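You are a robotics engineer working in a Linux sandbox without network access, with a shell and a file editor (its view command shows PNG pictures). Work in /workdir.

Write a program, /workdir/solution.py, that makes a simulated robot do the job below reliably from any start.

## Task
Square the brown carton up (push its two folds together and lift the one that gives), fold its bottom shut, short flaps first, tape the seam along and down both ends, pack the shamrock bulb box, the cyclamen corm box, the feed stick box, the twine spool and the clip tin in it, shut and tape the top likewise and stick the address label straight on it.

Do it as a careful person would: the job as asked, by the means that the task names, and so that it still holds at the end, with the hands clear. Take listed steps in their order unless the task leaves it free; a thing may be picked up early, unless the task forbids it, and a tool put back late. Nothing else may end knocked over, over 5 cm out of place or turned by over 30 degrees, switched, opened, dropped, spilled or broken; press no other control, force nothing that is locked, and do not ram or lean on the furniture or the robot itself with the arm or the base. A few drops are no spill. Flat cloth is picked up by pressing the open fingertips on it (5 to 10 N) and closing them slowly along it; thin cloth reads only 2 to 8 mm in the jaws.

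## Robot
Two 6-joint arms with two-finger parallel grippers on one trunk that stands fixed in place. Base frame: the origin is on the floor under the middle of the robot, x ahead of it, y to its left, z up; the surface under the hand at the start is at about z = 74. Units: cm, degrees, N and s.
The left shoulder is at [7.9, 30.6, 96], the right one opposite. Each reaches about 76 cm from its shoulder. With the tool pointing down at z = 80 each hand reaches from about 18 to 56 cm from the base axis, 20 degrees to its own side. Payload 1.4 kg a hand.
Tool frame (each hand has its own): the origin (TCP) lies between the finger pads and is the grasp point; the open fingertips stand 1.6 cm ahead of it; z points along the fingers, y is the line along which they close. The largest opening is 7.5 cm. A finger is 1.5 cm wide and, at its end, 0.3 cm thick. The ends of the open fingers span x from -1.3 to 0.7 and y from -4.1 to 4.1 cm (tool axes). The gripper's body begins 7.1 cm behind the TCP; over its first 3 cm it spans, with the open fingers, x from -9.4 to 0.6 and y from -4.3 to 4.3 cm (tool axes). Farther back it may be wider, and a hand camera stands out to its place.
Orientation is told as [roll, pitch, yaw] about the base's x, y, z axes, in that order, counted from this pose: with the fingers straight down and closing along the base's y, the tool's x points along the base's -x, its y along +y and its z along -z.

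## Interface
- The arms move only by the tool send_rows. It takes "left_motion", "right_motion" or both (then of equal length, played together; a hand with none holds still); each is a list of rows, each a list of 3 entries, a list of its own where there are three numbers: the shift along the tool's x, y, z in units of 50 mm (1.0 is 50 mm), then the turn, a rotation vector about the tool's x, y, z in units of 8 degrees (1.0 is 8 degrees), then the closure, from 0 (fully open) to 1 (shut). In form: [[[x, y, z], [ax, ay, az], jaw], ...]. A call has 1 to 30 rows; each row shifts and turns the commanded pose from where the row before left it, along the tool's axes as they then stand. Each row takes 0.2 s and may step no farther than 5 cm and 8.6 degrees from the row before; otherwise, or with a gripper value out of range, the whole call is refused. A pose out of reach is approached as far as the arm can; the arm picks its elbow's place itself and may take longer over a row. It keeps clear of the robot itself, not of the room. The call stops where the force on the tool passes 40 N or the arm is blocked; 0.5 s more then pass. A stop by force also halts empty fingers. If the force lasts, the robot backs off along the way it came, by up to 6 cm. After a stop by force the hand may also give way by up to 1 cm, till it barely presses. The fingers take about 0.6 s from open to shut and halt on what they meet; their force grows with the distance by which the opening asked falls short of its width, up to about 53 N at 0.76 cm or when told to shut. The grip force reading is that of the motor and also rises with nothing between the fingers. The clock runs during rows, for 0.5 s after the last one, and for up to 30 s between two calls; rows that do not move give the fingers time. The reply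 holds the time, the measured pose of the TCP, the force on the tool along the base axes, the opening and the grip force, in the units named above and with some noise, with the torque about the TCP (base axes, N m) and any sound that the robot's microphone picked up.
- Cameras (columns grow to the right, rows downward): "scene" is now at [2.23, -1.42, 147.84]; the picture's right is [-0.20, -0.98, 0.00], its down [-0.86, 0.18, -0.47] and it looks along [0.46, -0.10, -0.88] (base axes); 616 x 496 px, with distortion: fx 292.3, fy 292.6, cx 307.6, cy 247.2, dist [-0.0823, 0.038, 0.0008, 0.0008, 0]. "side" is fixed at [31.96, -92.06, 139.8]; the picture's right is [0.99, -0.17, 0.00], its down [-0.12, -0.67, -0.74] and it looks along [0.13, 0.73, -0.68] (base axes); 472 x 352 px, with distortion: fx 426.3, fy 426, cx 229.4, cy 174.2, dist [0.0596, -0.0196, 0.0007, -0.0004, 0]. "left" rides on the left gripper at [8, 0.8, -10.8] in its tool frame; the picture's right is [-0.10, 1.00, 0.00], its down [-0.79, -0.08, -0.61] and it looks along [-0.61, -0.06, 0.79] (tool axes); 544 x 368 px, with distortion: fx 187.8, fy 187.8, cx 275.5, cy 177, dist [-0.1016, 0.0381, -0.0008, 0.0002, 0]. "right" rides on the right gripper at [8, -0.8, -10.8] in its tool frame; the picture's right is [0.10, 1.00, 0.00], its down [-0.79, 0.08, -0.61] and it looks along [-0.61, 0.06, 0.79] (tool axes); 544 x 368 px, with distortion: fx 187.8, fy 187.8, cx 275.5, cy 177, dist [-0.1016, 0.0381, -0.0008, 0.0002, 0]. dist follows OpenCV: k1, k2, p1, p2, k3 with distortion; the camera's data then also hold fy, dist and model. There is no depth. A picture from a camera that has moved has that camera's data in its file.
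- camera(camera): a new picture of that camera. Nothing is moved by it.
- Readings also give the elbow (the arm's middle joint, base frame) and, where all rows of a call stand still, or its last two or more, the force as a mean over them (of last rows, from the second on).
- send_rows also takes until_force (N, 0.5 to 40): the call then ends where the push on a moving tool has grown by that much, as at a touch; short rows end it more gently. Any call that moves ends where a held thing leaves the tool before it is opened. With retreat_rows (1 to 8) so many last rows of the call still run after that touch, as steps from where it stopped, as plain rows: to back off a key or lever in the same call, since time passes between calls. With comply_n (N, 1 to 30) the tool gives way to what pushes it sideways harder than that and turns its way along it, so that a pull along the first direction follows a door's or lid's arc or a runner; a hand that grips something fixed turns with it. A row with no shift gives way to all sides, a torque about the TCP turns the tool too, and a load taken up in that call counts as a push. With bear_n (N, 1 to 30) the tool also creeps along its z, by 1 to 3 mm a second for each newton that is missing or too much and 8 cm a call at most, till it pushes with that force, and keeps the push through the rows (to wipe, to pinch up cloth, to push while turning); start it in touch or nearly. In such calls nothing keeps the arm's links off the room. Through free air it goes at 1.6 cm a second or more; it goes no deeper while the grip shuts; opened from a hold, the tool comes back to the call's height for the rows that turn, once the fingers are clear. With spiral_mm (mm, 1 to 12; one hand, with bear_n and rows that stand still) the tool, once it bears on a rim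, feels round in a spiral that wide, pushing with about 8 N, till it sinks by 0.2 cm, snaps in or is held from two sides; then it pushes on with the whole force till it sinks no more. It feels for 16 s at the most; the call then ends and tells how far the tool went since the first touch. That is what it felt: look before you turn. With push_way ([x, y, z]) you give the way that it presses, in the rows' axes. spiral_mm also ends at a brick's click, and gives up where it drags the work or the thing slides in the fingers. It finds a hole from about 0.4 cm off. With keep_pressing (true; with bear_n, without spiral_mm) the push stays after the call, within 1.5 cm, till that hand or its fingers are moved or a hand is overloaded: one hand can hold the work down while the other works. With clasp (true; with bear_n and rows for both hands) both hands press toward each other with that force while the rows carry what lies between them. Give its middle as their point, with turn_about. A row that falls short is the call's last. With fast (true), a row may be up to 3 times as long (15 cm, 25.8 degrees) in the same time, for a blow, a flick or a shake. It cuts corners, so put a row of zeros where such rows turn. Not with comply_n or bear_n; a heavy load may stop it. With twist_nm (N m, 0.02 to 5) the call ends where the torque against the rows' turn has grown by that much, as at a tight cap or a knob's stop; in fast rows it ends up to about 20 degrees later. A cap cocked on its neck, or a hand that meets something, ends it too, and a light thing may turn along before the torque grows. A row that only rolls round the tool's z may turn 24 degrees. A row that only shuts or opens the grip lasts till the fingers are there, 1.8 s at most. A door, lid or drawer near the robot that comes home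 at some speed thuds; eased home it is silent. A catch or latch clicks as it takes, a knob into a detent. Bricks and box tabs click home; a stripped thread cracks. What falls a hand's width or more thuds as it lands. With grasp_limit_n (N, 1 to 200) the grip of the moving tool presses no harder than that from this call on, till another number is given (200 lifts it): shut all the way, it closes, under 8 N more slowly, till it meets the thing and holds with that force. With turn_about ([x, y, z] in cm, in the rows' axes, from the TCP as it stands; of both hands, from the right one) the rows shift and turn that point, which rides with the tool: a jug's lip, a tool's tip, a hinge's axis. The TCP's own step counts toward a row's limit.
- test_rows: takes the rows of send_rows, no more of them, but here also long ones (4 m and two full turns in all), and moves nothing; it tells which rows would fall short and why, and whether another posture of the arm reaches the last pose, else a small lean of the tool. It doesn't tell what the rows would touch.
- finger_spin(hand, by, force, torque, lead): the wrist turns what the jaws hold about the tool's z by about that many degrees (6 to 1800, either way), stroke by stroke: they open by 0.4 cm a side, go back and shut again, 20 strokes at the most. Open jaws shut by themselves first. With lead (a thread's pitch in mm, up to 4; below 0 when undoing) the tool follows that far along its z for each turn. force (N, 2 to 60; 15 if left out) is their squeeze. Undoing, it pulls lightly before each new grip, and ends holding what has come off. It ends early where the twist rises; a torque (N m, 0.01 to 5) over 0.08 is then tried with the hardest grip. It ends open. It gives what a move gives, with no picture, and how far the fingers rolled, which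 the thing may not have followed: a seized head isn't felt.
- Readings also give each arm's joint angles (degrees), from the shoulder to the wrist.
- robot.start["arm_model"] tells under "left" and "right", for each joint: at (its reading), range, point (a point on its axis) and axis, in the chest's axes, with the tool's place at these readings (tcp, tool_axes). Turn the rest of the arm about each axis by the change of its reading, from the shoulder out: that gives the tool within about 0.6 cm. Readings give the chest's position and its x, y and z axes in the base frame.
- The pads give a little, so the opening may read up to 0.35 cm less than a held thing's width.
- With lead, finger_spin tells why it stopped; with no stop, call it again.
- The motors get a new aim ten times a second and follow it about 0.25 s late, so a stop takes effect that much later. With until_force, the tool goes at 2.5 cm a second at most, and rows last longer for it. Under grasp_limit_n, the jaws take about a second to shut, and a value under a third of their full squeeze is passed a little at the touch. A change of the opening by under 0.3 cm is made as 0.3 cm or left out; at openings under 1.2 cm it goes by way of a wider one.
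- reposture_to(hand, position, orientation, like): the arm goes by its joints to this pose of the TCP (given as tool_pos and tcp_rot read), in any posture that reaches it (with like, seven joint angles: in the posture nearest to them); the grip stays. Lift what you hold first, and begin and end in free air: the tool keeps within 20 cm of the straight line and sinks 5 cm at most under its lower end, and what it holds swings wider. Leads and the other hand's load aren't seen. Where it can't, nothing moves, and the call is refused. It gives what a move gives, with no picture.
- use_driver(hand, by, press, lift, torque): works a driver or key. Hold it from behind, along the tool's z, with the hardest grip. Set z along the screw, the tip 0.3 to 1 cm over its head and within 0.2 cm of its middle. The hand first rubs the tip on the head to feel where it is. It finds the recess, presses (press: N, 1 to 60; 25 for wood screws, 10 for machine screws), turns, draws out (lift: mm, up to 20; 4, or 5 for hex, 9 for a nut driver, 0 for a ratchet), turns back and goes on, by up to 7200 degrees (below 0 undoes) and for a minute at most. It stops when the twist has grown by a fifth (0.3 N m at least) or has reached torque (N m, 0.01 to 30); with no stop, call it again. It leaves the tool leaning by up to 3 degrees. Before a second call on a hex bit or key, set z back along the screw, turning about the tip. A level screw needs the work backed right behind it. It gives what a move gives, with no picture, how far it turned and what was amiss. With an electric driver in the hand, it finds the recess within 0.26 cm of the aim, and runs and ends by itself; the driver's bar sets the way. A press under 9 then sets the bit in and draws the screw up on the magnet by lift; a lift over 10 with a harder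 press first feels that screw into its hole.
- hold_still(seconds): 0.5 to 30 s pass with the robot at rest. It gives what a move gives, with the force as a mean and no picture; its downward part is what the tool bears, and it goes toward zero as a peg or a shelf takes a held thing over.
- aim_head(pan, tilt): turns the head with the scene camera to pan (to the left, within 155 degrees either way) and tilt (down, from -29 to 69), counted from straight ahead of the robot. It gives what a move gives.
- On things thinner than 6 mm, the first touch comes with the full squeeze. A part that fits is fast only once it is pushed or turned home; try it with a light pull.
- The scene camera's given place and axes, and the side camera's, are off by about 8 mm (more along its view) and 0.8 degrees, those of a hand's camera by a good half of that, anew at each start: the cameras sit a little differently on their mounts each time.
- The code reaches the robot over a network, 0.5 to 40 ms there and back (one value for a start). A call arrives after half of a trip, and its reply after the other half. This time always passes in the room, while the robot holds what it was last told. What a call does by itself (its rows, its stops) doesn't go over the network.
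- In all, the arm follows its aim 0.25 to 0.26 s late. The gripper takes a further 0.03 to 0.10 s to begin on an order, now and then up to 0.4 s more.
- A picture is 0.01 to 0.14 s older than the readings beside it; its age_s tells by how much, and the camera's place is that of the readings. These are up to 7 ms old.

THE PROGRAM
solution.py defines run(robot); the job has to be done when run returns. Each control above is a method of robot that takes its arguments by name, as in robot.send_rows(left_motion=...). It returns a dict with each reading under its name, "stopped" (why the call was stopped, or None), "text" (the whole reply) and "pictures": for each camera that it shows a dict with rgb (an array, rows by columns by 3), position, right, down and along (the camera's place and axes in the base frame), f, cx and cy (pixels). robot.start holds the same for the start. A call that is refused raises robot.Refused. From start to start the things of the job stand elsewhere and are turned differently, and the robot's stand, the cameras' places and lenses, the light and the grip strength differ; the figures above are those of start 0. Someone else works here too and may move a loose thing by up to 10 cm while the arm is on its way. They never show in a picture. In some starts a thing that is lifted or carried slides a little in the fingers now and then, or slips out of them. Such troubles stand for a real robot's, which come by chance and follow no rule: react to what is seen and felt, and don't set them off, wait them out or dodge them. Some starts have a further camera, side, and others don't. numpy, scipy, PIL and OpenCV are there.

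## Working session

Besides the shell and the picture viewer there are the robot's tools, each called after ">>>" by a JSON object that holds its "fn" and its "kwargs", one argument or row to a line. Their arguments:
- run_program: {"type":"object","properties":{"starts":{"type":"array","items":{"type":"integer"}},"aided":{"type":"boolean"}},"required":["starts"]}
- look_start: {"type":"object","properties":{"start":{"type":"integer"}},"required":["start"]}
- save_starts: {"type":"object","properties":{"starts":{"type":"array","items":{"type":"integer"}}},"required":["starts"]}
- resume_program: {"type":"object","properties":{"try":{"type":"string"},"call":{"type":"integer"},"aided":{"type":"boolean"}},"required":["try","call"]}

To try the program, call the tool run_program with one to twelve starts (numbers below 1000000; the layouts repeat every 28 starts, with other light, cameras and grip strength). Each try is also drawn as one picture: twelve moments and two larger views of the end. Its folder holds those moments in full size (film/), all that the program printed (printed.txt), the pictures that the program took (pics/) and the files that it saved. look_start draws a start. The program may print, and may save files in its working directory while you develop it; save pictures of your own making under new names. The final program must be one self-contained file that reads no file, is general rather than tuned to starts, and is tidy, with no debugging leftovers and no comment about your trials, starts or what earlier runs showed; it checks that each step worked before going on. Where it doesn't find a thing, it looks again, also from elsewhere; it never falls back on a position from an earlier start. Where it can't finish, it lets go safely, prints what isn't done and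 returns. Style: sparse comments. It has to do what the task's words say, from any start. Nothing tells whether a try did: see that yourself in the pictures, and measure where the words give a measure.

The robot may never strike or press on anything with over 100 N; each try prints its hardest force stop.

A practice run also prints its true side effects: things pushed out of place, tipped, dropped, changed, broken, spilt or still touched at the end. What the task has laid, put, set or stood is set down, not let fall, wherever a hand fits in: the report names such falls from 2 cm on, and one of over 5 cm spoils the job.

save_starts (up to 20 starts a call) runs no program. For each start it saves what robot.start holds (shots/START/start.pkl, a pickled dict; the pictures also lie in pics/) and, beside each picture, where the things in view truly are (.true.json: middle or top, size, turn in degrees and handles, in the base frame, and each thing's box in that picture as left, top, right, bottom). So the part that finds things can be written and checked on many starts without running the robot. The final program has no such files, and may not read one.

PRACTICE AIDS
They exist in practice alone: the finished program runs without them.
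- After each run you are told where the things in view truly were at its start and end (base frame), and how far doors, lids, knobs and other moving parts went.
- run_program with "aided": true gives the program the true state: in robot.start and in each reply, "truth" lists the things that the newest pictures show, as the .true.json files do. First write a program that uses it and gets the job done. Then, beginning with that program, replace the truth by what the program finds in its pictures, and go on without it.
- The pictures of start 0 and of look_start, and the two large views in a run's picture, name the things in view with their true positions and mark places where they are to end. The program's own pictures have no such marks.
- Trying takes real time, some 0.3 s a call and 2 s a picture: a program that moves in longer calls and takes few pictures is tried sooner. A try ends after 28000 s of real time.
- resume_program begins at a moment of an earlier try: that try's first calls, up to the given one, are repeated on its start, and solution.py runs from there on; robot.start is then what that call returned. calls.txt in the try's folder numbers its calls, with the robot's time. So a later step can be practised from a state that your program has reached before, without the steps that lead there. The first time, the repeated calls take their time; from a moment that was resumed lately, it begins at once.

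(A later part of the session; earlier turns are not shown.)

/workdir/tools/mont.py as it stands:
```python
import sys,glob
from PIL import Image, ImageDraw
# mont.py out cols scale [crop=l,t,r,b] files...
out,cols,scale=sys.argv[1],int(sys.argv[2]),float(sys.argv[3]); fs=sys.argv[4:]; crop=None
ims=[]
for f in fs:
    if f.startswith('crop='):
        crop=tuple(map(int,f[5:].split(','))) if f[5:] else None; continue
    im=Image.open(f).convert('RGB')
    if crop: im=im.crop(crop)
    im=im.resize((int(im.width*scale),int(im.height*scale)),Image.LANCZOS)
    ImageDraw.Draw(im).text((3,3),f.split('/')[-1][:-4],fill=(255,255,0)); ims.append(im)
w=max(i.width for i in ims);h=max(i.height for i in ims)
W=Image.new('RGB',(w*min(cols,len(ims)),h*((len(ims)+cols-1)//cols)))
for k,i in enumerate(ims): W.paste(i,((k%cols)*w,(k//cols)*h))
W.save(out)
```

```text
truly, at the start (base frame, cm): shamrock bulb box middle [60.2, 28.1, 76.0], turned 102.0 degrees; brown carton inside top [47.2, -16.4, 82.8], turned -88.0 degrees; cyclamen corm box middle [46.9, 2.3, 76.0], turned 136.0 degrees; feed stick box middle [53.0, 13.9, 75.2], turned 5.0 degrees; twine spool middle [51.3, 21.6, 75.9], turned -7.0 degrees; clip tin middle [69.1, 16.1, 75.5], turned -35.0 degrees; address label middle [64.7, 3.5, 81.5], turned -85.0 degrees; brown carton left bottom flap middle [42.6, -13.1, 74.9], turned to 0.0 degrees (shut 90.0, open 0.0); brown carton front bottom flap middle [42.3, -16.6, 74.2], turned to 0.0 degrees (shut 90.0, open 0.0); brown carton left wall middle [51.6, -12.7, 74.9], turned to 2.0 degrees (shut 90.0, open 0.0); brown carton back bottom flap middle [43.0, -33.6, 75.2], turned to 0.0 degrees (shut 90.0, open 0.0); brown carton right bottom flap middle [43.5, -37.1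, 74.5], turned to -0.0 degrees (shut 90.0, open 0.0); brown carton back wall middle [52.4, -33.2, 75.2], turned to 178.0 degrees (shut 90.0, open 0.0); brown carton left top flap middle [60.6, -12.4, 74.9], turned to 0.0 degrees (shut 90.0, open 0.0); brown carton front top flap middle [61.1, -15.9, 74.2], turned to 0.0 degrees (shut 90.0, open 0.0); brown carton right wall middle [52.5, -36.8, 74.5], turned to 2.0 degrees (shut 90.0, open 0.0)
truly, at the end (base frame, cm): brown carton middle [50.2, -12.2, 79.2], turned -41.0 degrees; shamrock bulb box middle [51.5, -19.9, 76.7], turned -40.0 degrees; brown carton inside top [44.6, -18.8, 74.8], turned -41.0 degrees; cyclamen corm box middle [48.0, -25.1, 76.7], turned 142.0 degrees; feed stick box middle [42.8, -11.0, 75.9], turned 140.0 degrees; twine spool middle [43.1, -19.1, 76.2], turned 134.0 degrees; clip tin middle [38.2, -15.1, 76.2], turned 24.0 degrees; address label middle [41.5, -21.4, 84.5], turned -128.0 degrees; brown carton back wall middle [38.9, -25.4, 79.2], turned to 90.1 degrees (shut 90.0, open 0.0); brown carton back top flap middle [41.8, -22.1, 84.3], turned to 90.2 degrees (shut 90.0, open 0.0); spider plantlet middle [54.8, 63.3, 79.8], turned 90.0 degrees; brown carton right top flap middle [50.6, -24.0, 83.9], turned to 90.0 degrees (shut 90.0, open 0.0); brown carton back bottom flap middle [41.8, -22.1, 74.2], turned to 90.0 degrees (shut 90.0, open 0.0); brown carton left top flap middle [38.6, -13.7, 83.9], turned to 90.0 degrees (shut 90.0, open 0.0); brown carton right wall middle [53.8, -26.8, 79.2], turned to 89.9 degrees (shut 90.0, open 0.0)
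truly, parts that move: brown carton left bottom flap turns from 90 (shut) to 0 (open) degrees: 0 at the start, 0 to 128 on the way, 89.7 at the end; brown carton front bottom flap turns from 90 (shut) to 0 (open) degrees: 0 at the start, -0.8 to 90.3 on the way, 90 at the end; brown carton left wall turns from 90 (shut) to 0 (open) degrees: 2 at the start, 2 to 111.7 on the way, 89.9 at the end; brown carton back bottom flap turns from 90 (shut) to 0 (open) degrees: 0 at the start, -1.3 to 90.3 on the way, 90 at the end; brown carton right bottom flap turns from 90 (shut) to 0 (open) degrees: -0 at the start, -0 to 127.7 on the way, 89.7 at the end; brown carton back wall turns from 90 (shut) to 0 (open) degrees: 178 at the start, 45 to 178 on the way, 90.1 at the end; brown carton left top flap turns from 90 (shut) to 0 (open) degrees: 0 at the start, 0 to 124.4 on the way, 90 at the end; brown carton front top flap turns from 90 (shut) to 0 (open) degrees: 0 at the start, -1.5 to 90.3 on the way, 90.2 at the end
The parcel is packed, taped and labelled.

start 228: the program ran to its end; ended at 1340 s after 528 calls; force stops 0; side effects: none; picture: runs/133_start228/film.png
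truly, at the start (base frame, cm): brown carton middle [49.5, -6.5, 74.2], turned -90.0 degrees; shamrock bulb box middle [50.2, 33.1, 76.0], turned 86.0 degrees; brown carton inside top [45.0, -6.5, 82.8], turned -90.0 degrees; cyclamen corm box middle [58.4, 27.0, 76.0], turned 121.0 degrees; feed stick box middle [41.2, 25.3, 75.2], turned 130.0 degrees; twine spool middle [69.4, 27.5, 75.9], turned 145.0 degrees; clip tin middle [39.6, 13.8, 75.5], turned -174.0 degrees; address label middle [59.0, 14.0, 81.5], turned -90.0 degrees; brown carton front bottom flap middle [40.1, -6.5, 74.2], turned to 0.0 degrees (shut 90.0, open 0.0); brown carton left bottom flap middle [40.5, -3.0, 74.9], turned to 0.0 degrees (shut 90.0, open 0.0); brown carton back bottom flap middle [40.1, -23.5, 75.2], turned to 0.0 degrees (shut 90.0, open 0.0); brown carton left wall middle [49.5, -3.0, 74.9], turned to 2.0 degrees (shut 90.0, open 0.0); brown carton back wall middle [49.5, -23.5, 75.2], turned to 178.0 degrees (shut 90.0, open 0.0); brown carton left top flap middle [58.5, -3.0, 74.9], turned to 0.0 degrees (shut 90.0, open 0.0); brown carton front top flap middle [58.9, -6.5, 74.2], turned to 0.0 degrees (shut 90.0, open 0.0); spider plantlet middle [49.9, 73.3, 79.8], turned 90.0 degrees
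truly, at the end (base frame, cm): brown carton middle [49.4, -12.4, 79.2], turned -43.0 degrees; shamrock bulb box middle [50.2, -20.0, 76.7], turned -43.0 degrees; brown carton inside top [43.4, -18.7, 74.8], turned -43.0 degrees; cyclamen corm box middle [46.4, -25.2, 76.7], turned 138.0 degrees; feed stick box middle [41.5, -11.3, 75.9], turned -42.0 degrees; twine spool middle [41.4, -19.4, 76.2], turned 163.0 degrees; clip tin middle [36.7, -15.2, 76.2], turned 147.0 degrees; address label middle [39.9, -20.9, 84.5], turned -133.0 degrees; brown carton back wall middle [37.4, -25.0, 79.2], turned to 90.1 degrees (shut 90.0, open 0.0); brown carton back top flap middle [40.4, -21.9, 84.3], turned to 90.2 degrees (shut 90.0, open 0.0); red tape gun middle [51.7, -49.5, 76.9], turned 9.0 degrees; brown carton right top flap middle [49.1, -24.1, 83.9], turned to 90.0 degrees (shut 90.0, open 0.0); brown carton right wall middle [52.2, -27.1, 79.2], turned to 89.9 degrees (shut 90.0, open 0.0); brown carton back bottom flap middle [40.4, -21.9, 74.2], turned to 90.0 degrees (shut 90.0, open 0.0); brown carton left top flap middle [37.7, -13.3, 83.9], turned to 90.0 degrees (shut 90.0, open 0.0)
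truly, parts that move: brown carton front bottom flap turns from 90 (shut) to 0 (open) degrees: 0 at the start, -0.6 to 90.3 on the way, 90 at the end; brown carton left bottom flap turns from 90 (shut) to 0 (open) degrees: 0 at the start, -0.1 to 130.3 on the way, 89.7 at the end; brown carton back bottom flap turns from 90 (shut) to 0 (open) degrees: 0 at the start, -0.4 to 90.3 on the way, 90 at the end; brown carton left wall turns from 90 (shut) to 0 (open) degrees: 2 at the start, 2 to 135 on the way, 89.9 at the end; brown carton back wall turns from 90 (shut) to 0 (open) degrees: 178 at the start, 45 to 178 on the way, 90.1 at the end; brown carton left top flap turns from 90 (shut) to 0 (open) degrees: 0 at the start, 0 to 126.7 on the way, 90 at the end; brown carton front top flap turns from 90 (shut) to 0 (open) degrees: 0 at the start, 0 to 90.3 on the way, 90.2 at the end; brown carton back top flap turns from 90 (shut) to 0 (open) degrees: 0 at the start, -1.7 to 90.3 on the way, 90.2 at the end
The parcel is packed, taped and labelled.

start 229: the program ran to its end; ended at 1370 s after 537 calls; force stops 0; side effects: none; picture: runs/133_start229/film.png
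truly, at the start (base frame, cm): shamrock bulb box middle [36.1, 16.7, 76.0], turned 100.0 degrees; brown carton inside top [45.0, -6.5, 82.8], turned -90.0 degrees; cyclamen corm box middle [42.3, 31.1, 76.0], turned -64.0 degrees; feed stick box middle [33.5, 32.5, 75.2], turned -105.0 degrees; twine spool middle [54.3, 35.0, 75.9], turned -68.0 degrees; clip tin middle [48.1, 18.3, 75.5], turned -79.0 degrees; address label middle [59.0, 14.0, 81.5], turned -90.0 degrees; brown carton front bottom flap middle [40.1, -6.5, 74.2], turned to 0.0 degrees (shut 90.0, open 0.0); brown carton left bottom flap middle [40.5, -3.0, 74.9], turned to 0.0 degrees (shut 90.0, open 0.0); brown carton back bottom flap middle [40.1, -23.5, 75.2], turned to 0.0 degrees (shut 90.0, open 0.0); brown carton left wall middle [49.5, -3.0, 74.9], turned to 2.0 degrees (shut 90.0, open 0.0); brown carton back wall middle [49.5, -23.5, 75.2], turned to 178.0 degrees (shut 90.0, open 0.0); brown carton left top flap middle [58.5, -3.0, 74.9], turned to 0.0 degrees (shut 90.0, open 0.0); brown carton front top flap middle [58.9, -6.5, 74.2], turned to 0.0 degrees (shut 90.0, open 0.0); brown carton back top flap middle [58.9, -23.5, 75.2], turned to 0.0 degrees (shut 90.0, open 0.0); label feeder middle [61.6, 14.0, 77.7], turned -90.0 degrees
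truly, at the end (base frame, cm): brown carton middle [51.1, -12.2, 79.2], turned -46.0 degrees; shamrock bulb box middle [51.7, -19.3, 76.7], turned 133.0 degrees; brown carton inside top [44.8, -18.2, 74.8], turned -46.0 degrees; cyclamen corm box middle [47.5, -24.3, 76.7], turned -45.0 degrees; feed stick box middle [43.4, -10.8, 75.9], turned -45.0 degrees; twine spool middle [43.1, -18.8, 76.2], turned -34.0 degrees; clip tin middle [38.5, -14.7, 76.2], turned -3.0 degrees; address label middle [41.4, -20.6, 84.5], turned -136.0 degrees; red tape gun middle [50.5, -49.7, 76.9], turned 10.0 degrees; brown carton back wall middle [38.6, -24.3, 79.2], turned to 90.0 degrees (shut 90.0, open 0.0); brown carton back top flap middle [41.7, -21.3, 84.3], turned to 90.2 degrees (shut 90.0, open 0.0); brown carton right top flap middle [50.3, -23.9, 83.9], turned to 90.0 degrees (shut 90.0, open 0.0); brown carton right wall middle [53.3, -27.0, 79.2], turned to 90.0 degrees (shut 90.0, open 0.0)
truly, parts that move: brown carton front bottom flap turns from 90 (shut) to 0 (open) degrees: 0 at the start, 0 to 90.3 on the way, 90 at the end; brown carton left bottom flap turns from 90 (shut) to 0 (open) degrees: 0 at the start, 0 to 130.7 on the way, 89.7 at the end; brown carton back bottom flap turns from 90 (shut) to 0 (open) degrees: 0 at the start, 0 to 90.3 on the way, 90 at the end; brown carton left wall turns from 90 (shut) to 0 (open) degrees: 2 at the start, 2 to 135 on the way, 90 at the end; brown carton back wall turns from 90 (shut) to 0 (open) degrees: 178 at the start, 45 to 178 on the way, 90 at the end; brown carton left top flap turns from 90 (shut) to 0 (open) degrees: 0 at the start, 0 to 124.9 on the way, 90 at the end; brown carton front top flap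 turns from 90 (shut) to 0 (open) degrees: 0 at the start, 0 to 90.3 on the way, 90.2 at the end; brown carton back top flap turns from 90 (shut) to 0 (open) degrees: 0 at the start, -3.2 to 90.3 on the way, 90.2 at the end
The parcel is packed, taped and labelled.
```

```bash
cd /workdir && cp solution.py old/final_133.py && ls runs/133_start218 runs/133_start218/film && files=""; for s in $(seq 218 229); do f=$(ls runs/133_start$s/pics/*scene.png | tail -1); files="$files $f"; done; python3 tools/mont.py v/a.png 4 2 crop=220,170,470,400 $files
```

```text
runs/133_start218:
calls.txt
film
film.png
pics
printed.txt
solution.py

runs/133_start218/film:
00_0s.png
01_93s.png
02_312s.png
03_455s.png
04_610s.png
05_712s.png
06_931s.png
07_1030s.png
08_1083s.png
09_1139s.png
10_1271s.png
11_1357s.png
```

View /workdir/v/a.png

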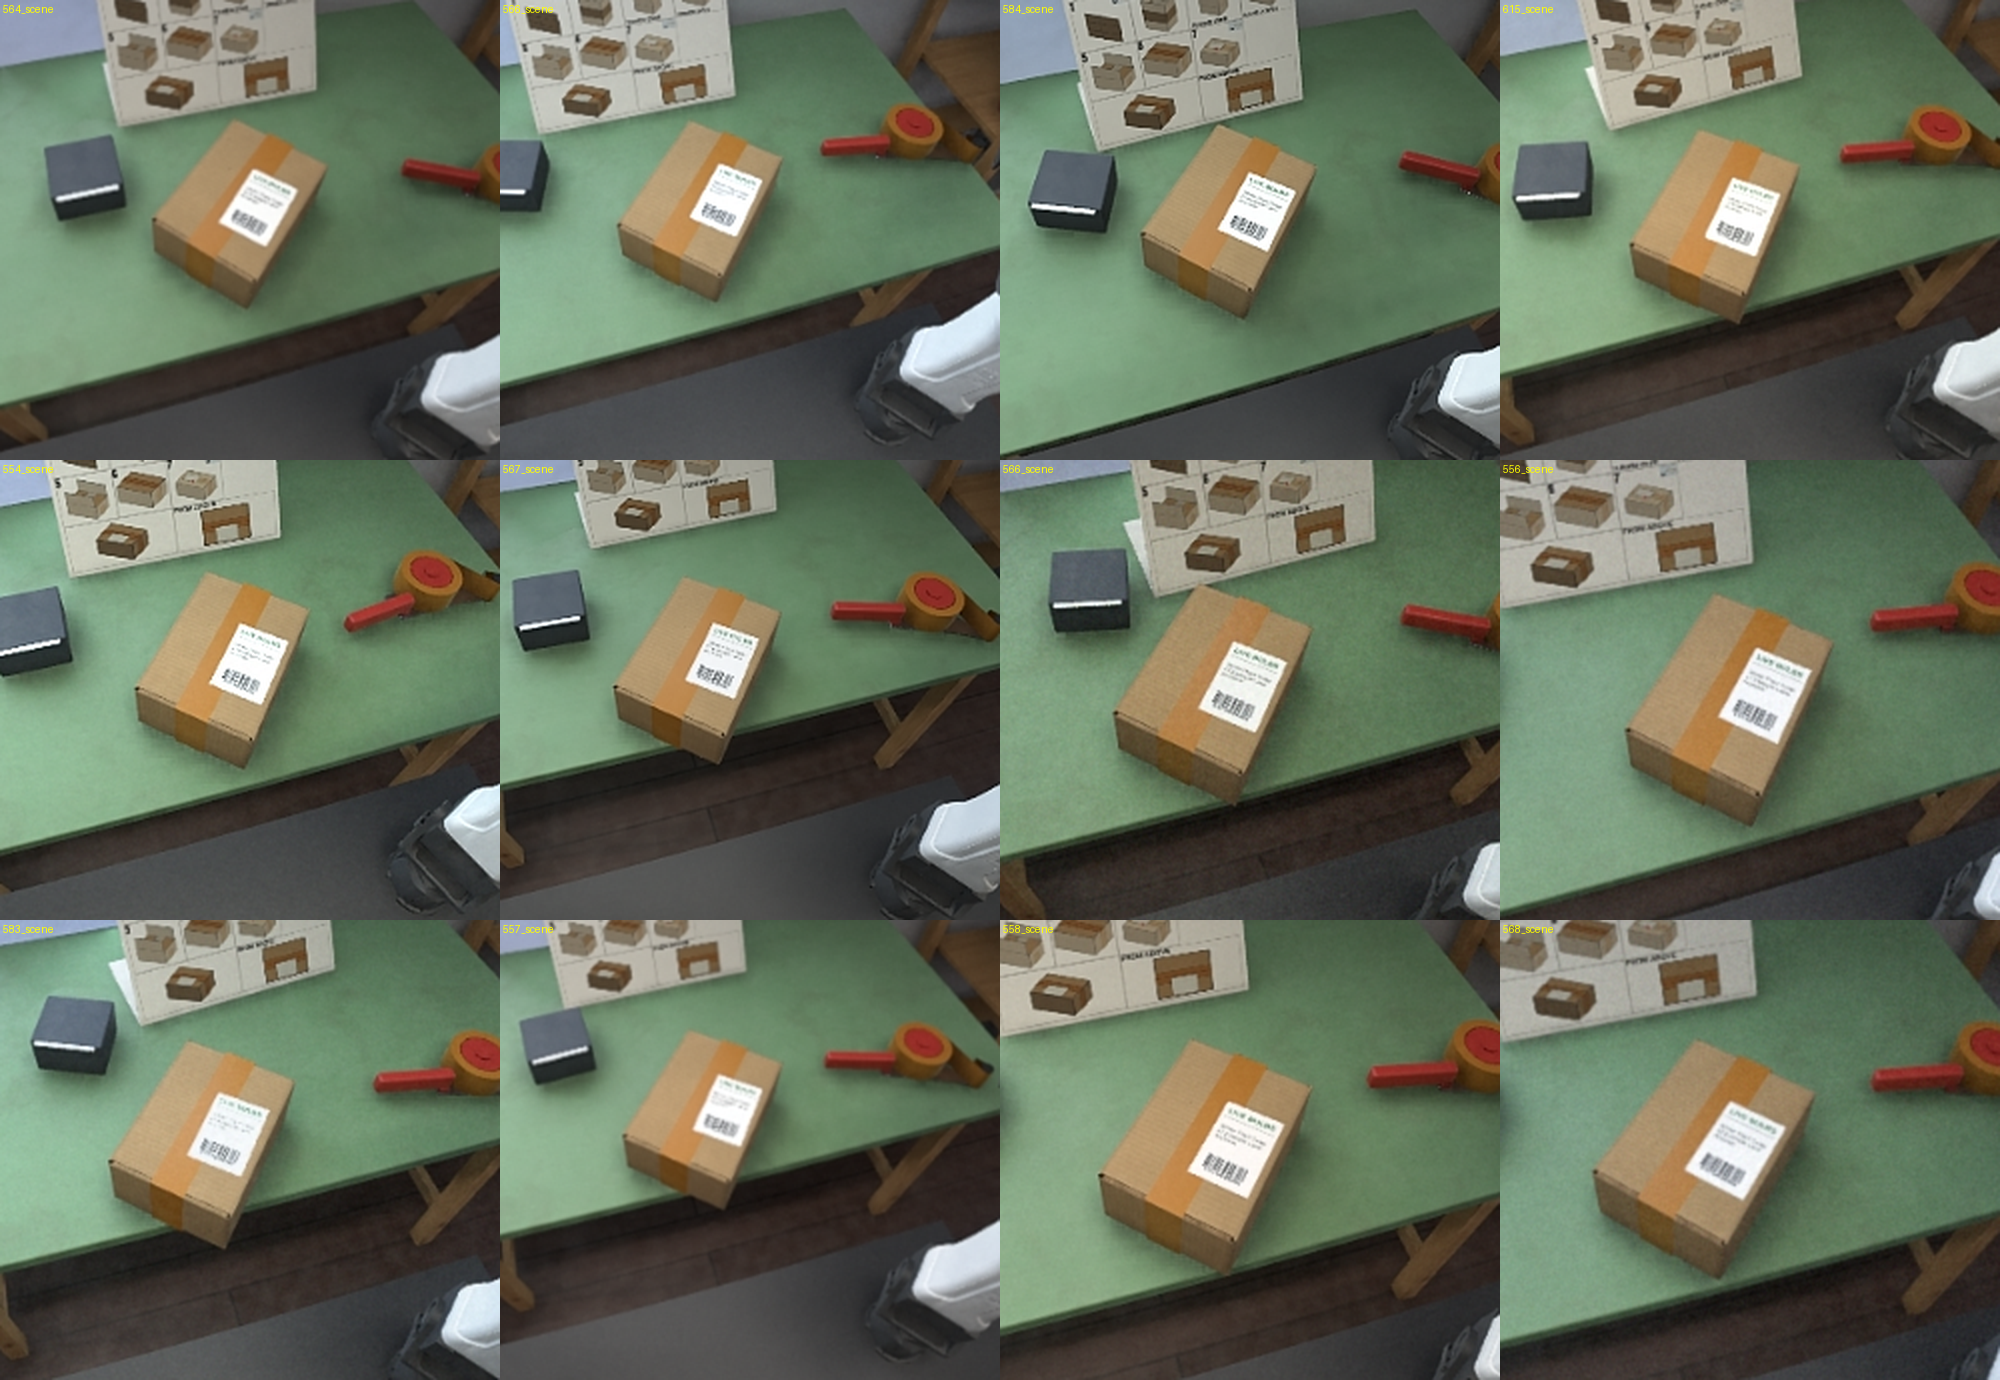

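View /workdir/runs/133_start220/film.png

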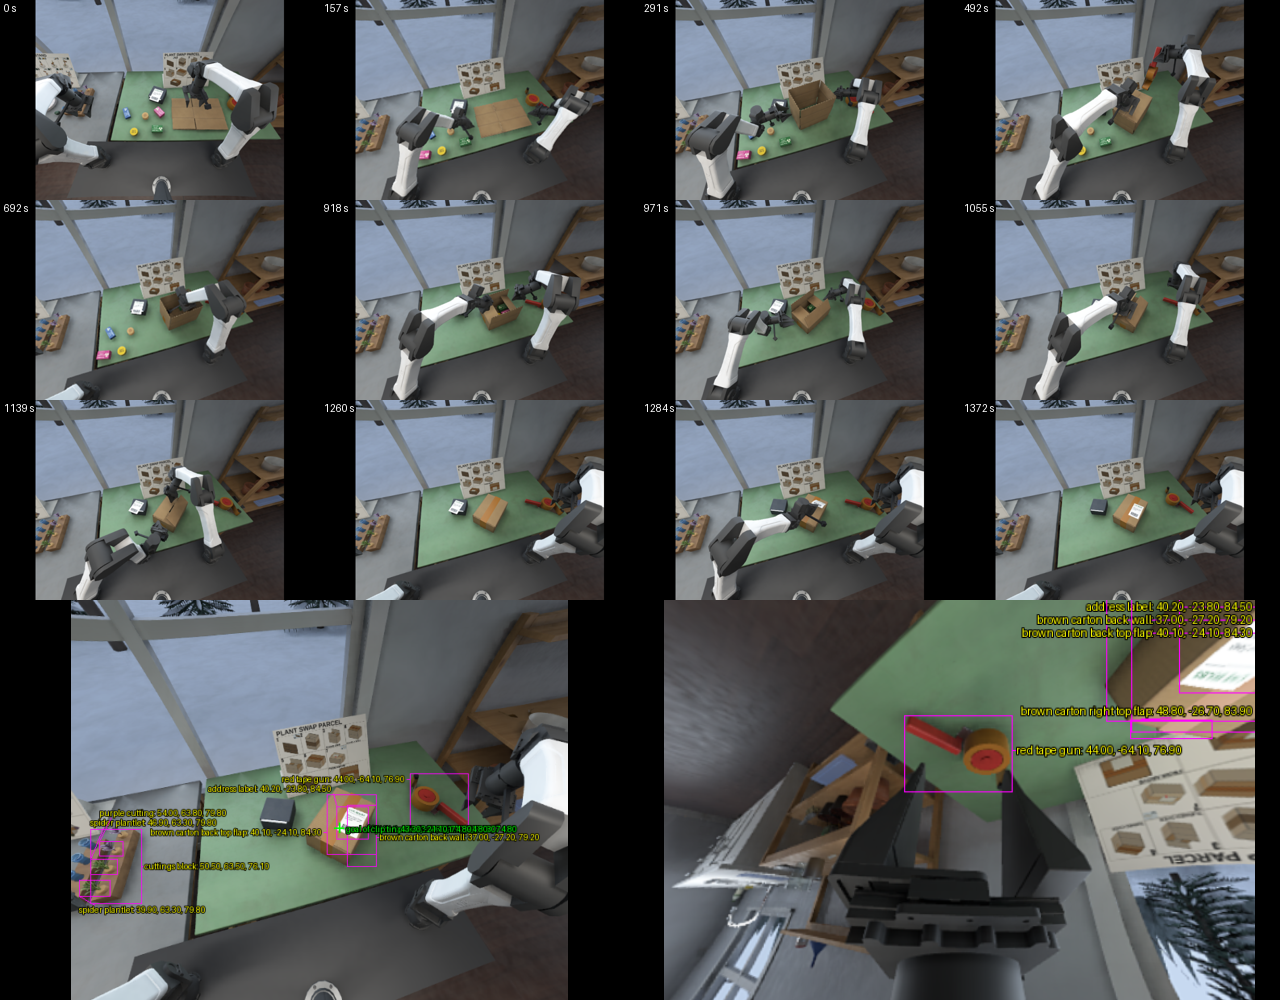

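```bash
cd /workdir && cat src/l_label.py; cat src/j_tape.py
```

```text
# ---- Labelling ----

def held_label(R, way):
    """In the tool's frame, the normal, width and length of a label that leaves the jaws toward a bearing."""
    normal = R[:, 1] * np.sign(R[2, 1])
    return R.T @ aim(cross(heading(way + 90), normal), normal)


class Labeller(Packer):
    hold, stuck = None, False

    def take_label(self):
        """Pinches the label's free end, short of the feeder's lip, and draws it off."""
        rig = self.rig
        self.seek("label", self.see_feeder, self.feeder, 12)
        way = heading(self.feeder[2])
        tip = vec(*self.feeder[:2], TABLE + 7.5) - way * (LABEL[0] / 2 - 1.8)
        choices = [aim(way * cos(dip) - Z * sin(dip), cross(Z, way) * side) @ turn(Y, yaw * side)
                   for yaw, dip in ((0, 13), (-25, 13), (-18, 25)) for side in (1, -1)]
        tips = [tip - way * 4, tip, tip - way * 10 + Z * 3]
        poses = self.room.stroke("left", tips, choices, [self.carton.panels()] * 3, opening=3.4, stiff=(3, 1.5, 20),
                                 skip=("feeder",), other=())
        p, R = poses[1]
        self.go("left", *poses[0], 0.55, 2)
        for _ in range(3):
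            self.must({"left": [(p, R), ()]}, step=1)
            self.must({"left": [(p + 0.6 * (p - rig.pose("left")[0]),), ()]})
            self.must({"left": [(None, None, 1)]}, grasp_limit_n=FULL_GRIP)
            if rig.opening("left") < 0.1:
                break
            self.must({"left": [(None, None, 0.55)]})
            p = p - way * 0.8
        else:
            self.must({"left": [poses[0]]}, step=1)
            raise Failed("the jaws shut on more than the label")
        hold = held_label(rig.pose("left")[1], self.feeder[2])
        points = np.array([hold @ (n, w, s) for w in (-3.8, 3.8) for s in (2, 7, 11) for n in (-s / 3, 0)])
        self.take_up("left", "label", points, partial(self.return_label, p, R))
        self.must({"left": [(p - way * 3 + Z * 0.4,), poses[2]]}, step=0.6)
        self.must({"left": [(poses[2][0] + Z * 12,)]}, step=1)
        self.room.forget("feeder label")
        self.hold = hold

    def return_label(self, p, R):
        way = heading(self.feeder[2])
        self.go("left", p + Z * 12, R)
        self.must({"left": [(p + Z * 0.5,)]}, step=0.5)
        self.unload("left")
        self.must({"left": [(None, None, 0.9)]})
        self.must({"left": [(p - way * 4 + Z * 0.5,), (p - way * 7 + Z * 3,)]}, step=0.5)

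    def lay_label(self, line):
        """Lines the label up by eye, sets its far end on the carton and rolls it down."""
        rig, ex = self.rig, self.carton.frame()[0]
        slope, pinch, hold = aim(ex * cos(25) - Z * sin(25), Z), TIP, self.hold
        for _ in range(3):
            R = slope @ hold.T
            self.go("left", line - ex * 2 + Z * 10.5 - R @ pinch, R)
            p, R = rig.pose("left")
            along = R @ hold[:, 2]
            seen = find_label(rig.look("scene"), p + R @ pinch, bearing(along), np.degrees(np.arcsin(-along[2])), 23)
            if seen is None:
                if rig.opening("left") < 0.005:
                    self.unload("left")
                raise Failed("the label is not in the hand")
            pinch, hold = R.T @ (seen[0] - p), held_label(R, seen[1])
            if abs(wrap(seen[1] - bearing(ex))) < 4:
                break
        else:
            pinch, hold = TIP, self.hold
        R = slope @ hold.T
        arc = [(-2, 10), (-2, 5.6)] + [(5.7 - 9.5 * cos(a), 9.5 * sin(a) + 0.2) for a in (28, 20, 12, 6, 2)]
        self.must({"left": [(line + ex * s + Z * z - R @ pinch, R) for s, z in arc]}, step=0.5)

    def press_label(self, line):
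        """The right fingertips dab the label down and wipe back over it, while the left ones steady the carton."""
        rig, room = self.rig, self.room
        ex, ey, top = self.carton.frame()
        choices = [aim(-ex * sin(a) - Z * cos(a), Z * side) for a in (35, 20) for side in (1, -1)]
        poses = room.stroke("right", [line + ex * s for s in (3.5, 1, -1.8, -4.8, 5.3)], choices,
                            [self.carton.panels()] * 5,
                            opening=3.5, stiff=(20, 0.5, 20), other=())
        dabs = pressed(poses, jaw_for(3.5), -Z * 7)
        self.approach("right", dabs[0], Z * 4 + ex * 2, 1.5)
        self.must({"right": [dabs[0][:3], dabs[0], ()]}, step=0.8)
        p, R = rig.goal["left"][:2]
        self.unload("left")
        self.stuck = True
        self.must({"left": [(p, R, 0.9)]})
        self.must({"left": [(p - ex * 4,), (p - ex * 7 + Z * 3,)]}, step=0.5)
        R = aim(ex * cos(40) - Z * sin(40), ey * np.sign(R[:, 0] @ ey))
        p = top - ex * 10 + ey * 4.5 - R @ TIP
        self.must({"left": [(p + Z * 3, R, 1), (p,), (p, R, 1, (-Z * 12, TIP))]}, step=1)
        for before, dab in zip(dabs, dabs[1:-1]):
            hop = [(before[0] + Z * 1.5, None, None, NO_PUSH), (dab[0] + Z * 1.5, dab[1])]
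            self.must({"right": hop + [dab[:3], dab, ()]}, step=0.8)
        self.must({"right": [(*dabs[-1][:3], (ex * 3 - Z * 7, TIP))]}, step=0.4)
        self.must({"right": [dabs[-1][:3] + (NO_PUSH,), (dabs[-1][0] + Z * 5 + ex * 5,)],
                   "left": [(p, R, 1, NO_PUSH), (p + Z * 4 - ex * 3,)]}, step=1)

    def label(self):
        self.rest(*HANDS)
        _, ey, top = self.see_carton().frame()
        if not self.stuck:
            if "left" not in self.loads:
                self.take_label()
            self.lay_label(top - ey * 4.3)
            self.press_label(top - ey * 4.3)
        self.rest(*HANDS)
        ex, ey, top = self.see_carton().frame()
        seen = find_label(self.rig.look("scene"), top - ey * 4.3 - ex * 3.9, bearing(ex))
        if seen is None or abs(wrap(seen[1] - bearing(ex))) > 8:
            raise Failed("the label does not lie straight on the carton")


# ---- Taping ----

GUN_WEIGHT = 4.2
GUN_POINTS = np.array([(3.9 + 5.25 * cos(a), 1 + 5.25 * sin(a), z) for z in (-2.9, 2.9) for a in range(0, 360, 30)]
                      + [p for z in (-2.9, 2.9)
                         for p in ((15.3, -5, z), (14.15, -6.2, z), (13.2, -2.4, z), (-15.3, -1.65, z / 2))])
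WORK_GRIP = (vec(-6.4, -1.65, -0.3), turn(Y, -15) @ rpy(0, 0, 180))
GRIPS = [(vec(-6.4, -1.65, z), rpy(0, -lean, 0)) for z, lean in ((0.1, 45), (-0.1, 30), (-0.3, 15))] + [WORK_GRIP]


def gripping(gun, grip):
    return gun[0] + gun[1] @ grip[0], gun[1] @ grip[1]


def swung(place, angle):
    """The lying gun's place after a turn about the point where it is gripped."""
    at = WORK_GRIP[0]
    return place + vec(*(turn(Z, place[2]) @ (at - turn(Z, angle) @ at))[:2], angle)


def gun_at(roller, way, tilt):
    """The gun upright on its roller, rolling along a level way; a negative tilt leans the handle ahead."""
    axes = aim(cross(Z, way), way * sin(tilt) - Z * cos(tilt))
    return roller - axes @ ROLLER, axes


class Taper(Folder):
    aside = 0.0

    def take_gun(self, grip, skew=0):
        """Fingers that meet the handle askew turn it. Gives False where the gun has gone elsewhere."""
        rig, before = self.rig, self.gun
        p, R = gripping(lying_gun(swung(before, skew)), grip)
        self.go("right", p + Z * 8 - R[:, 2] * 2, R, 0 if skew else 0.25)
        self.look_again("right", "tape gun", self.see_gun, before)
        p, R = gripping(lying_gun(swung(self.gun, skew)), grip)
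        shift = rig.goal["right"][0] - p - Z * 8 + R[:, 2] * 2
        if np.linalg.norm(shift) > 2.5 or abs(wrap(self.gun[2] - before[2])) > 15:
            return False
        self.must({"right": [(p + Z * 5 - R[:, 2], R), (p,)]}, step=1.5)
        self.must({"right": [(p, R, 1)]}, grasp_limit_n=FULL_GRIP)
        if not 1.6 < rig.opening("right") < 3:
            raise Failed("the tape gun was not gripped")
        self.room.forget("gun")
        self.take_up("right", "tape gun", (GUN_POINTS - grip[0]) @ grip[1],
                     partial(self.lay_gun, swung(self.gun, skew)))
        self.grip, self.home = grip, self.gun if self.home is None else self.home
        rig.arms["right"].weight = (-Z * GUN_WEIGHT, (vec(1, -0.5, 0) - grip[0]) @ grip[1])
        self.must({"right": [(p,), (p + Z * 5,)]}, step=1)
        return True

    def lay_gun(self, place):
        rig = self.rig
        p, R = gripping(lying_gun(place), self.grip)
        self.go("right", p + Z * 4, R)
        self.must({"right": [(p,)]}, step=1)
        self.unload("right")
        self.gun = place
        self.room.boxes.update(gun_boxes(place))
        self.must({"right": [(p,), ()]})
        self.must({"right": [(p, R, 0.25)]})
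        self.must({"right": [(p + Z * 8 - R[:, 2] * 2,)]}, step=2)
        self.see_gun(rig.look("right"), place, 4)

    def tip_gun(self):
        """Tips the gun from its edge back onto its side plate."""
        middle, axes = lying_gun(self.gun, self.gun_edge)
        top, way = middle + axes @ vec(3.9, 1, 0) + Z * 3, -axes[:, 2]
        if self.overhang(top + way * 9) > 0:
            raise Failed("the tape gun would tip off the table")
        out = heading(bearing(top - shoulder("right")))
        choices = [R for lean in (20, 45, 70) for R in spun(out * sin(lean) - Z * cos(lean), -Z, (0, 60, -60))]
        start, end = self.room.stroke("right", [top - way * 6.5, top + way * 4], choices, stiff=(0.6, 0.6, 0.3),
                                      other=())
        self.go("right", start[0] + Z * 6, start[1], 1)
        self.must({"right": [start, end, (end[0] + Z * 6,)]}, step=0.6)
        self.room.forget("gun")
        self.gun = self.gun + way * 7
        self.rest("right", poses=ASIDE)

    def grip_merit(self, grip, place):
        """Positive where the right hand is clear at the gun and not too stretched to lift it."""
        arm, gaps = self.rig.arms["right"], self.room.checker("right", 5.6, ("table", "gun"), self.carton.panels(), ())
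        p, R = gripping(lying_gun(place), grip)
        joints = [arm.joints(p + Z * up, R) for up in (0, 7)]
        return min(2, (joints[0][2] - 45) / 5, *((arm.reach(p + Z * up, R) - 5) / 5 for up in (0, 7)),
                   *(gaps(q)[1].min() for q in joints))

    def gun_lies_at(self, place, far=2.2, angle=8):
        return np.linalg.norm((self.gun - place)[:2]) < far and abs(wrap(self.gun[2] - place[2])) < angle

    def move_gun(self, *places, **within):
        """To the first of these places that is reached well; by way of the parking place if no one grip serves."""
        for _ in range(5):
            if self.gun_lies_at(places[0], **within):
                return
            options, stopover = [], [] if self.gun_lies_at(self.parking) else [self.parking]
            for rank, grip in enumerate(GRIPS):
                takes = [(min(self.grip_merit(grip, swung(self.gun, skew)), 1.2 - abs(skew) / 40), skew)
                         for skew in (0, -20, 20, -35, 35)]
                for number, to in enumerate((*places, *stopover)):
                    loss = 0.1 * rank + (0.17 * number if number < len(places) else 1.5)
                    options.append((min(max(takes)[0], self.grip_merit(grip, to)) - loss, grip, max(takes)[1], to))
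            _, grip, skew, to = max(options, key=lambda option: option[0])
            self.rest("left")
            if self.take_gun(grip, skew):
                self.lay_gun(to)
        raise Failed("the tape gun did not come to its place")

    def parking_place(self, zones):
        """A place beside the work where the right hand can take the gun both ways."""
        arm, options = self.rig.arms["right"], []
        for x, y, yaw in product(range(33, 52, 2), range(-68, -40, 2), range(-130, -99, 6)):
            place = vec(*(vec(x, y, 0) - turn(Z, yaw) @ WORK_GRIP[0])[:2], yaw)
            middle, axes = gun = lying_gun(place)
            points = GUN_POINTS @ axes.T + middle
            clear = min(zone.distance(points).min() for zone in zones)
            inside = -self.overhang(middle + np.array([(3.9, 4, 0), (3.9, -2, 0), (8, 0, 0)]) @ axes.T)
            if clear > 4 and inside > 1:
                poses = [gripping(gun, grip) for grip in (GRIPS[0], WORK_GRIP)]
                spare = min(arm.reach(p + Z * up, R) for p, R in poses for up in (0, 7))
                stretch = max(np.hypot(*(vec(x, y, 0) - shoulder("right"))[:2]) - 50, 0)
                options.append((min(spare, 16) + min(clear, 14) + 2 * min(inside, 4) - stretch, *place))
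        if not options:
            raise Failed("no place was found to lay the tape gun")
        return np.array(max(options)[1:])

    def gun_path(self, steps):
        """steps: the roller's place along the seam and above it, the gun's tilt, and the push along the seam and up."""
        ex, ey, top = self.carton.frame()
        point = (ROLLER - self.grip[0]) @ self.grip[1]
        return [(*gripping(gun_at(top + ex * s + ey * self.aside + Z * z, -ex, tilt), self.grip), 1,
                 (ex * along + Z * up, point))
                for s, z, tilt, along, up in steps]

    def held_gun(self, pose=None):
        p, R = pose or self.rig.pose("right")
        axes = R @ self.grip[1].T
        return p - axes @ self.grip[0], axes

    def roller(self):
        """Its place along the seam and above it."""
        (middle, axes), (ex, _, top) = self.held_gun(), self.carton.frame()
        at = middle + axes @ ROLLER - top
        return at @ ex, at[2]

    def line_up(self):
        """Holds the gun where the head sees its roller, and sets its way over the seam."""
        self.aside = 0.0
        for s, z in ((19.5, -1), (17.5, 1), (21, 2)):
            self.go("right", *self.gun_path([(s, z, 12, 0, 0)])[0][:2], wanted=2)
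            roller = find_roller(self.rig.look("scene"), *self.held_gun())
            if roller is not None:
                middle, axes = self.held_gun(self.rig.goal["right"][:2])
                self.aside = np.clip((middle + axes @ ROLLER - roller) @ self.carton.frame()[1], -3, 3)
                return

    def hold_aside(self, gun_path):
        """Pins the carton by its far flap, clear of the gun's way."""
        ex, ey, top = self.carton.frame()
        tip = top - ex * 8.5 + ey * 6.5
        choices = [R for a in (-30, -50) for R in spun(turn(Z, a) @ ex * sin(52) - Z * cos(52), -Z, (-55, 0, 55))]
        p, R = self.room.stroke("left", [tip], choices, [self.carton.panels()], stiff=(0.6, 0.6, 0.3), wanted=3,
                                other=gun_path)[0]
        self.approach("left", (p, R, 1), Z * 4, 2)
        self.must({"left": [(p,), (p, R, 1, (-Z * 6, TIP))]}, step=0.8)
        if abs(self.rig.pose("left")[0][2] - p[2]) > 1.5:
            raise Failed("the flaps did not stay shut")
        self.must({"left": [(p, R, 1, (ex - ey * 1.5 - Z * PIN, TIP))]}, step=0.8)

    def roll(self, steps, brace=None):
        """Gives what was heard: a rip for each inch of tape, and a snap where it parts.
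        brace: the left hand's push along the seam and across it."""
        paths = {"right": self.gun_path(steps)}
        if brace is not None:
            ex, ey, _ = self.carton.frame()
            paths["left"] = [(None, None, None, (ex * brace[0] + ey * brace[1] - Z * PIN, TIP))]
        self.rig.heard = ""
        self.must(paths, step=0.6, spin=3)
        return self.rig.heard

    def unpin(self):
        above = self.rig.goal["left"][0] + Z * 4 - self.carton.frame()[0] * 1.5
        self.must({"left": [(None, None, None, NO_PUSH), (above,)]}, step=1)

    def tape_up(self):
        """Up the right wall and over its edge."""
        self.roll([(17, -5, 12, 0, 0)])
        for push in (6, 8, 10):
            self.roll([(13.6, -5, 12, 0, 0)], (3.5, 0))
            if "rip" in self.roll([(13.5, -5, 12, -push, 0), (13.5, -1.5, 12, -push, 2)], (push + 1.5, 0)):
                break
            self.roll([(15, -1.5, 12, 0, 0), (15, -5, 12, 0, 0)], (3.5, 0))
        else:
            raise Failed("the tape did not take on the wall")
        self.roll([(13.5, 0, 12, -3, 2)], (5.5, 0))
        for height in (2.7, 3.8, 5):
            self.roll([(13.5, height, 10, 0, 1), (10, height, 6, 0, 0)], (3.5, 0))
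            if self.roller()[0] < 11.5:
                return

    def tape_along(self):
        """Gives whether the tape ran unbroken."""
        heard = self.roll([(10, 1.3, 6, 0, 0), (10, 1.3, 6, 0, -6), (2, 1.3, 0, -1, -6)])
        if "rip" not in heard or self.roller()[0] > 5:
            raise Failed("the tape did not take on the seam")
        self.unpin()
        along = [(-6, 1.3, -15, 0, -6), (-10.5, 1.3, -35, 0, -6), (-12.2, 1.3, -45, 0, -4)]
        self.hold_aside(self.gun_path(along[:2] + [(-14.8, 0.5, -54, 0, 0), (-13.5, -6.2, -55, 6, -1)]))
        heard += self.roll(along)
        return heard.count("rip") > 7 and "snap" not in heard

    def tape_down(self):
        """Down the left wall, where tipping the gun cuts the tape. Gives whether it took there."""
        for more in (0, 1.2, 2.4):
            self.roll([(-13.5 - more, 1.6, -50, -1, 0), (-14.8 - more, 0.5, -54, -1, 0),
                       (-14.8 - more, -1.8, -55, 0, 0)])
            if self.roller()[1] < 0:
                break
        heard = self.roll([(-13.5, -1.8, -55, 0, 0)])
        heard += self.roll([(-13.5, -1.8, -55, 6, 0), (-13.5, -6.2, -55, 6, -1)], (-2, -1.5))
        heard += self.roll([(-13.5, -6.2, -42, 5, 0), (-14, -6.2, -28, 4, 0)], (-1.5, -1.5))
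        heard += self.roll([(-14.2, -6.2, -28, 0, 0), (-18, -5, -28, 0, 0), (-19, 4, -28, 0, 0)], (1, -1.5))
        self.unpin()
        return "rip" in heard and "snap" in heard

    def tape(self):
        self.line_up()
        self.tape_up()
        if not all((self.tape_along(), self.tape_down())):
            raise Failed("the tape does not run all the way")
        self.taped.add(self.carton.stance)
```

```bash
cd /workdir && cat tools/packed.py | head -40; cat tools/vis.py | head -60; tail -12 runs/132_start206/log.txt | cut -c1-300
```

```text
exec(open('/workdir/tools/vis.py').read())
# items in the carton's frame at every change, from step 6 on
for run in sys.argv[1:]:
    d=glob.glob('/workdir/runs/'+run+'*')[0]
    st={pickle.load(open(f,'rb'))['step']:int(f.split('state')[-1][:-4]) for f in glob.glob(d+'/state*.pkl')}
    last={}; C=None; out=[]
    with open(d+'/rec.pkl','rb') as f:
        for i in range(st.get(7,9999)+1):
            try: r=pickle.load(f)
            except EOFError: break
            if i>=st.get(6,9999) and 'truth' in r[2]:
                T={t['name']:t for t in r[2]['truth']}
                C=T.get('brown carton inside',C)
                for n,t in T.items():
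                    if n in ITEMS and C and t['centre'][2]<78.5:
                        v=(np.r_[(vec(*t['centre'])-C['top'])@turn(Z,-90+wrap(C['yaw']+90,180))].round(1),t.get('tilt',0))
                        if abs(v[0][0])>12 or abs(v[0][1])>8.5: continue
                        o=last.get(n)
                        if o is None or np.abs(o[0]-v[0]).max()>0.7 or abs(o[1]-v[1])>8:
                            out.append(f"#{i} {n[:4]} {v[0][0]},{v[0][1]}/{v[1]}"); last[n]=v
    print(d.split('/')[-1],' '.join(out))
import json,sys,glob,pickle
import numpy as np, cv2
from PIL import Image, ImageDraw
for _f in sorted(glob.glob('/workdir/src/*.py')): exec(open(_f).read())
np.set_printoptions(precision=2,suppress=True,linewidth=200)
def load(f):
    d=json.load(open(f[:-4]+'.json')); d['rgb']=np.array(Image.open(f).convert('RGB')); return Camera(d)
def tri(obs):
    A=np.zeros((3,3));b=np.zeros(3)
    for c,px in obs:
        d=unit(c.rays(np.array(px,float))); M=np.eye(3)-np.outer(d,d); A+=M;b+=M@c.pos
    p=np.linalg.solve(A,b)
    return p,[np.round(c.project(p)-px,1) for c,px in obs]
def ortho(c,o,ex,ey,w,h,res=0.1):
    u,v=np.meshgrid(np.arange(0,w,res),np.arange(0,h,res))
    px=c.project(o+u[...,None]*ex+v[...,None]*ey).astype(np.float32)
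    return cv2.remap(c.rgb,px[...,0],px[...,1],cv2.INTER_CUBIC)
def records(run):
    out=[]
    with open(sorted(glob.glob(f'/workdir/runs/{run}*'))[0]+'/rec.pkl','rb') as f:
        while True:
            try: out.append(pickle.load(f))
            except EOFError: break
    return out
def cam_of(rec,name=None):
    P=rec[2]['pictures']; d=dict(P[name] if name else list(P.values())[0]); d['rgb']=cv2.imdecode(d['rgb'],1); return Camera(d)
def thing(rec,name):
    for t in rec[2].get('truth',[]):
        if t['name']==name: return t
def pose_of(rec,h): return np.array(rec[2][h+'_tool_pos']),rpy(*rec[2][h+'_tcp_rot'])
def replay(run):
    """rig + cameras of a recorded run (no calibration applied)"""
    rs=records(run)
    class FR: start=dict(rs[0][2])
    rig=Rig(FR()); cams=[]
    for i,r in enumerate(rs[1:],1):
        if r[0]=='camera':
            name=r[1]['camera']; c=cam_of(r); c.name,c.given,c.truth,c.n=name,(c.pos,c.R),{t['name']:t for t in r[2].get('truth',[])},i
            if name in HANDS: c.reading,c.opening=rig.reading(name),rig.opening(name)
            cams.append(c)
        elif 'left_tool_pos' in r[2]: rig.last=r[2]
    return rig,cams
def draw(cam,solids,im=None,col=(255,255,0),pts=None):
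    im=cam.rgb.copy() if im is None else im
    for p in outline(cam,solids,.5)[1]: im[int(p[1]+.5),int(p[0]+.5)]=col
    if pts is not None:
        for p in pts: im[int(p[1]+.5),int(p[0]+.5)]=(255,0,0)
    return im
def save(ims,cols,scale=1,f='a'):
    ims=[cv2.resize(i,None,fx=scale,fy=scale,interpolation=cv2.INTER_AREA if scale<1 else cv2.INTER_NEAREST) for i in ims]; h=max(i.shape[0] for i in ims); w=max(i.shape[1] for i in ims)
    ims=[np.pad(i,((0,h-i.shape[0]),(0,w-i.shape[1]),(0,0))) for i in ims]; ims+=[0*ims[0]]*(-len(ims)%cols)
    Image.fromarray(np.vstack([np.hstack(ims[i:i+cols]) for i in range(0,len(ims),cols)])).save(f'/workdir/v/{f}.png')
def calibrated(run):
    rig,cams=replay(run); sc=cams[0]; tb=find_table(sc); fl=find_flat(sc)
    use=[sc]+[c for c in cams if c.name=='left'][:6]+[c for c in cams if c.name=='right'][:6]
    tb,fl=calibrate(rig,[sc],tb,fl,(8,4,3))
    if len(use)>1: tb,fl=calibrate(rig,use,tb,fl,(30,20,10,5,3))
    for c in cams: rig.place(c)
    return rig,cams,tb,fl
sys.path.insert(0,'/workdir/tools'); from layouts import layout
#530 SEE gun by right: [  43.1  -69.  -104.5] TRUE [42.1, -68.3, 76.9] y-106.0 t0
#531 1373s take_gun<move_gun | r p[ 43.2 -62.4  77.3] e[0.2 0.  0.3] a1 F[-2.  1.  0.] o5.57
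#532 1374s take_gun<move_gun | r p[ 43.2 -62.4  77.3] e[ 0.1 -0.   0.3] a0 F[1. 0. 0.] o2.18
#533 1376s take_gun<move_gun | r p[ 42.9 -62.4  81.6] e[-0.2  0.1 -0.4] a1 F[ 0.  0. -6.] o2.18
#534 1381s go<lay_gun | r p[ 37.2 -70.2  81.4] e[ 0.1 -0.3  0.4] a1 F[ 0. -1. -4.] o2.18
#535 1382s lay_gun<move_gun | r p[ 37.3 -70.2  77.5] e[ 0.2 -0.2  0.5] a1 F[ 0. -0. -2.] o2.18
#536 1383s lay_gun<move_gun | r p[ 37.1 -70.2  77.4] e[ 0.  -0.3  0.4] a1 F[-1.  1.  2.] o2.18
#537 1384s lay_gun<move_gun | r p[ 37.1 -70.2  77.3] e[ 0.1 -0.2  0.3] a1 F[-1.  2.  1.] o5.57
#538 1386s lay_gun<move_gun | r p[ 35.7 -70.1  86. ] e[ 0.   0.  -0.5] a0 F[ 2. -2. -0.] o5.57
#539 SEE gun by right: [ 43.  -67.9   6.4] TRUE [43.0, -67.0, 76.9] y6.0 t0
#540 1390s go<rest | r p[ 24.  -52.3 102.9] e[ 0.  -0.3 -0.1] a1 F[ 2. -4.  1.] o5.57
=== DONE at call 540 clock 1390
```

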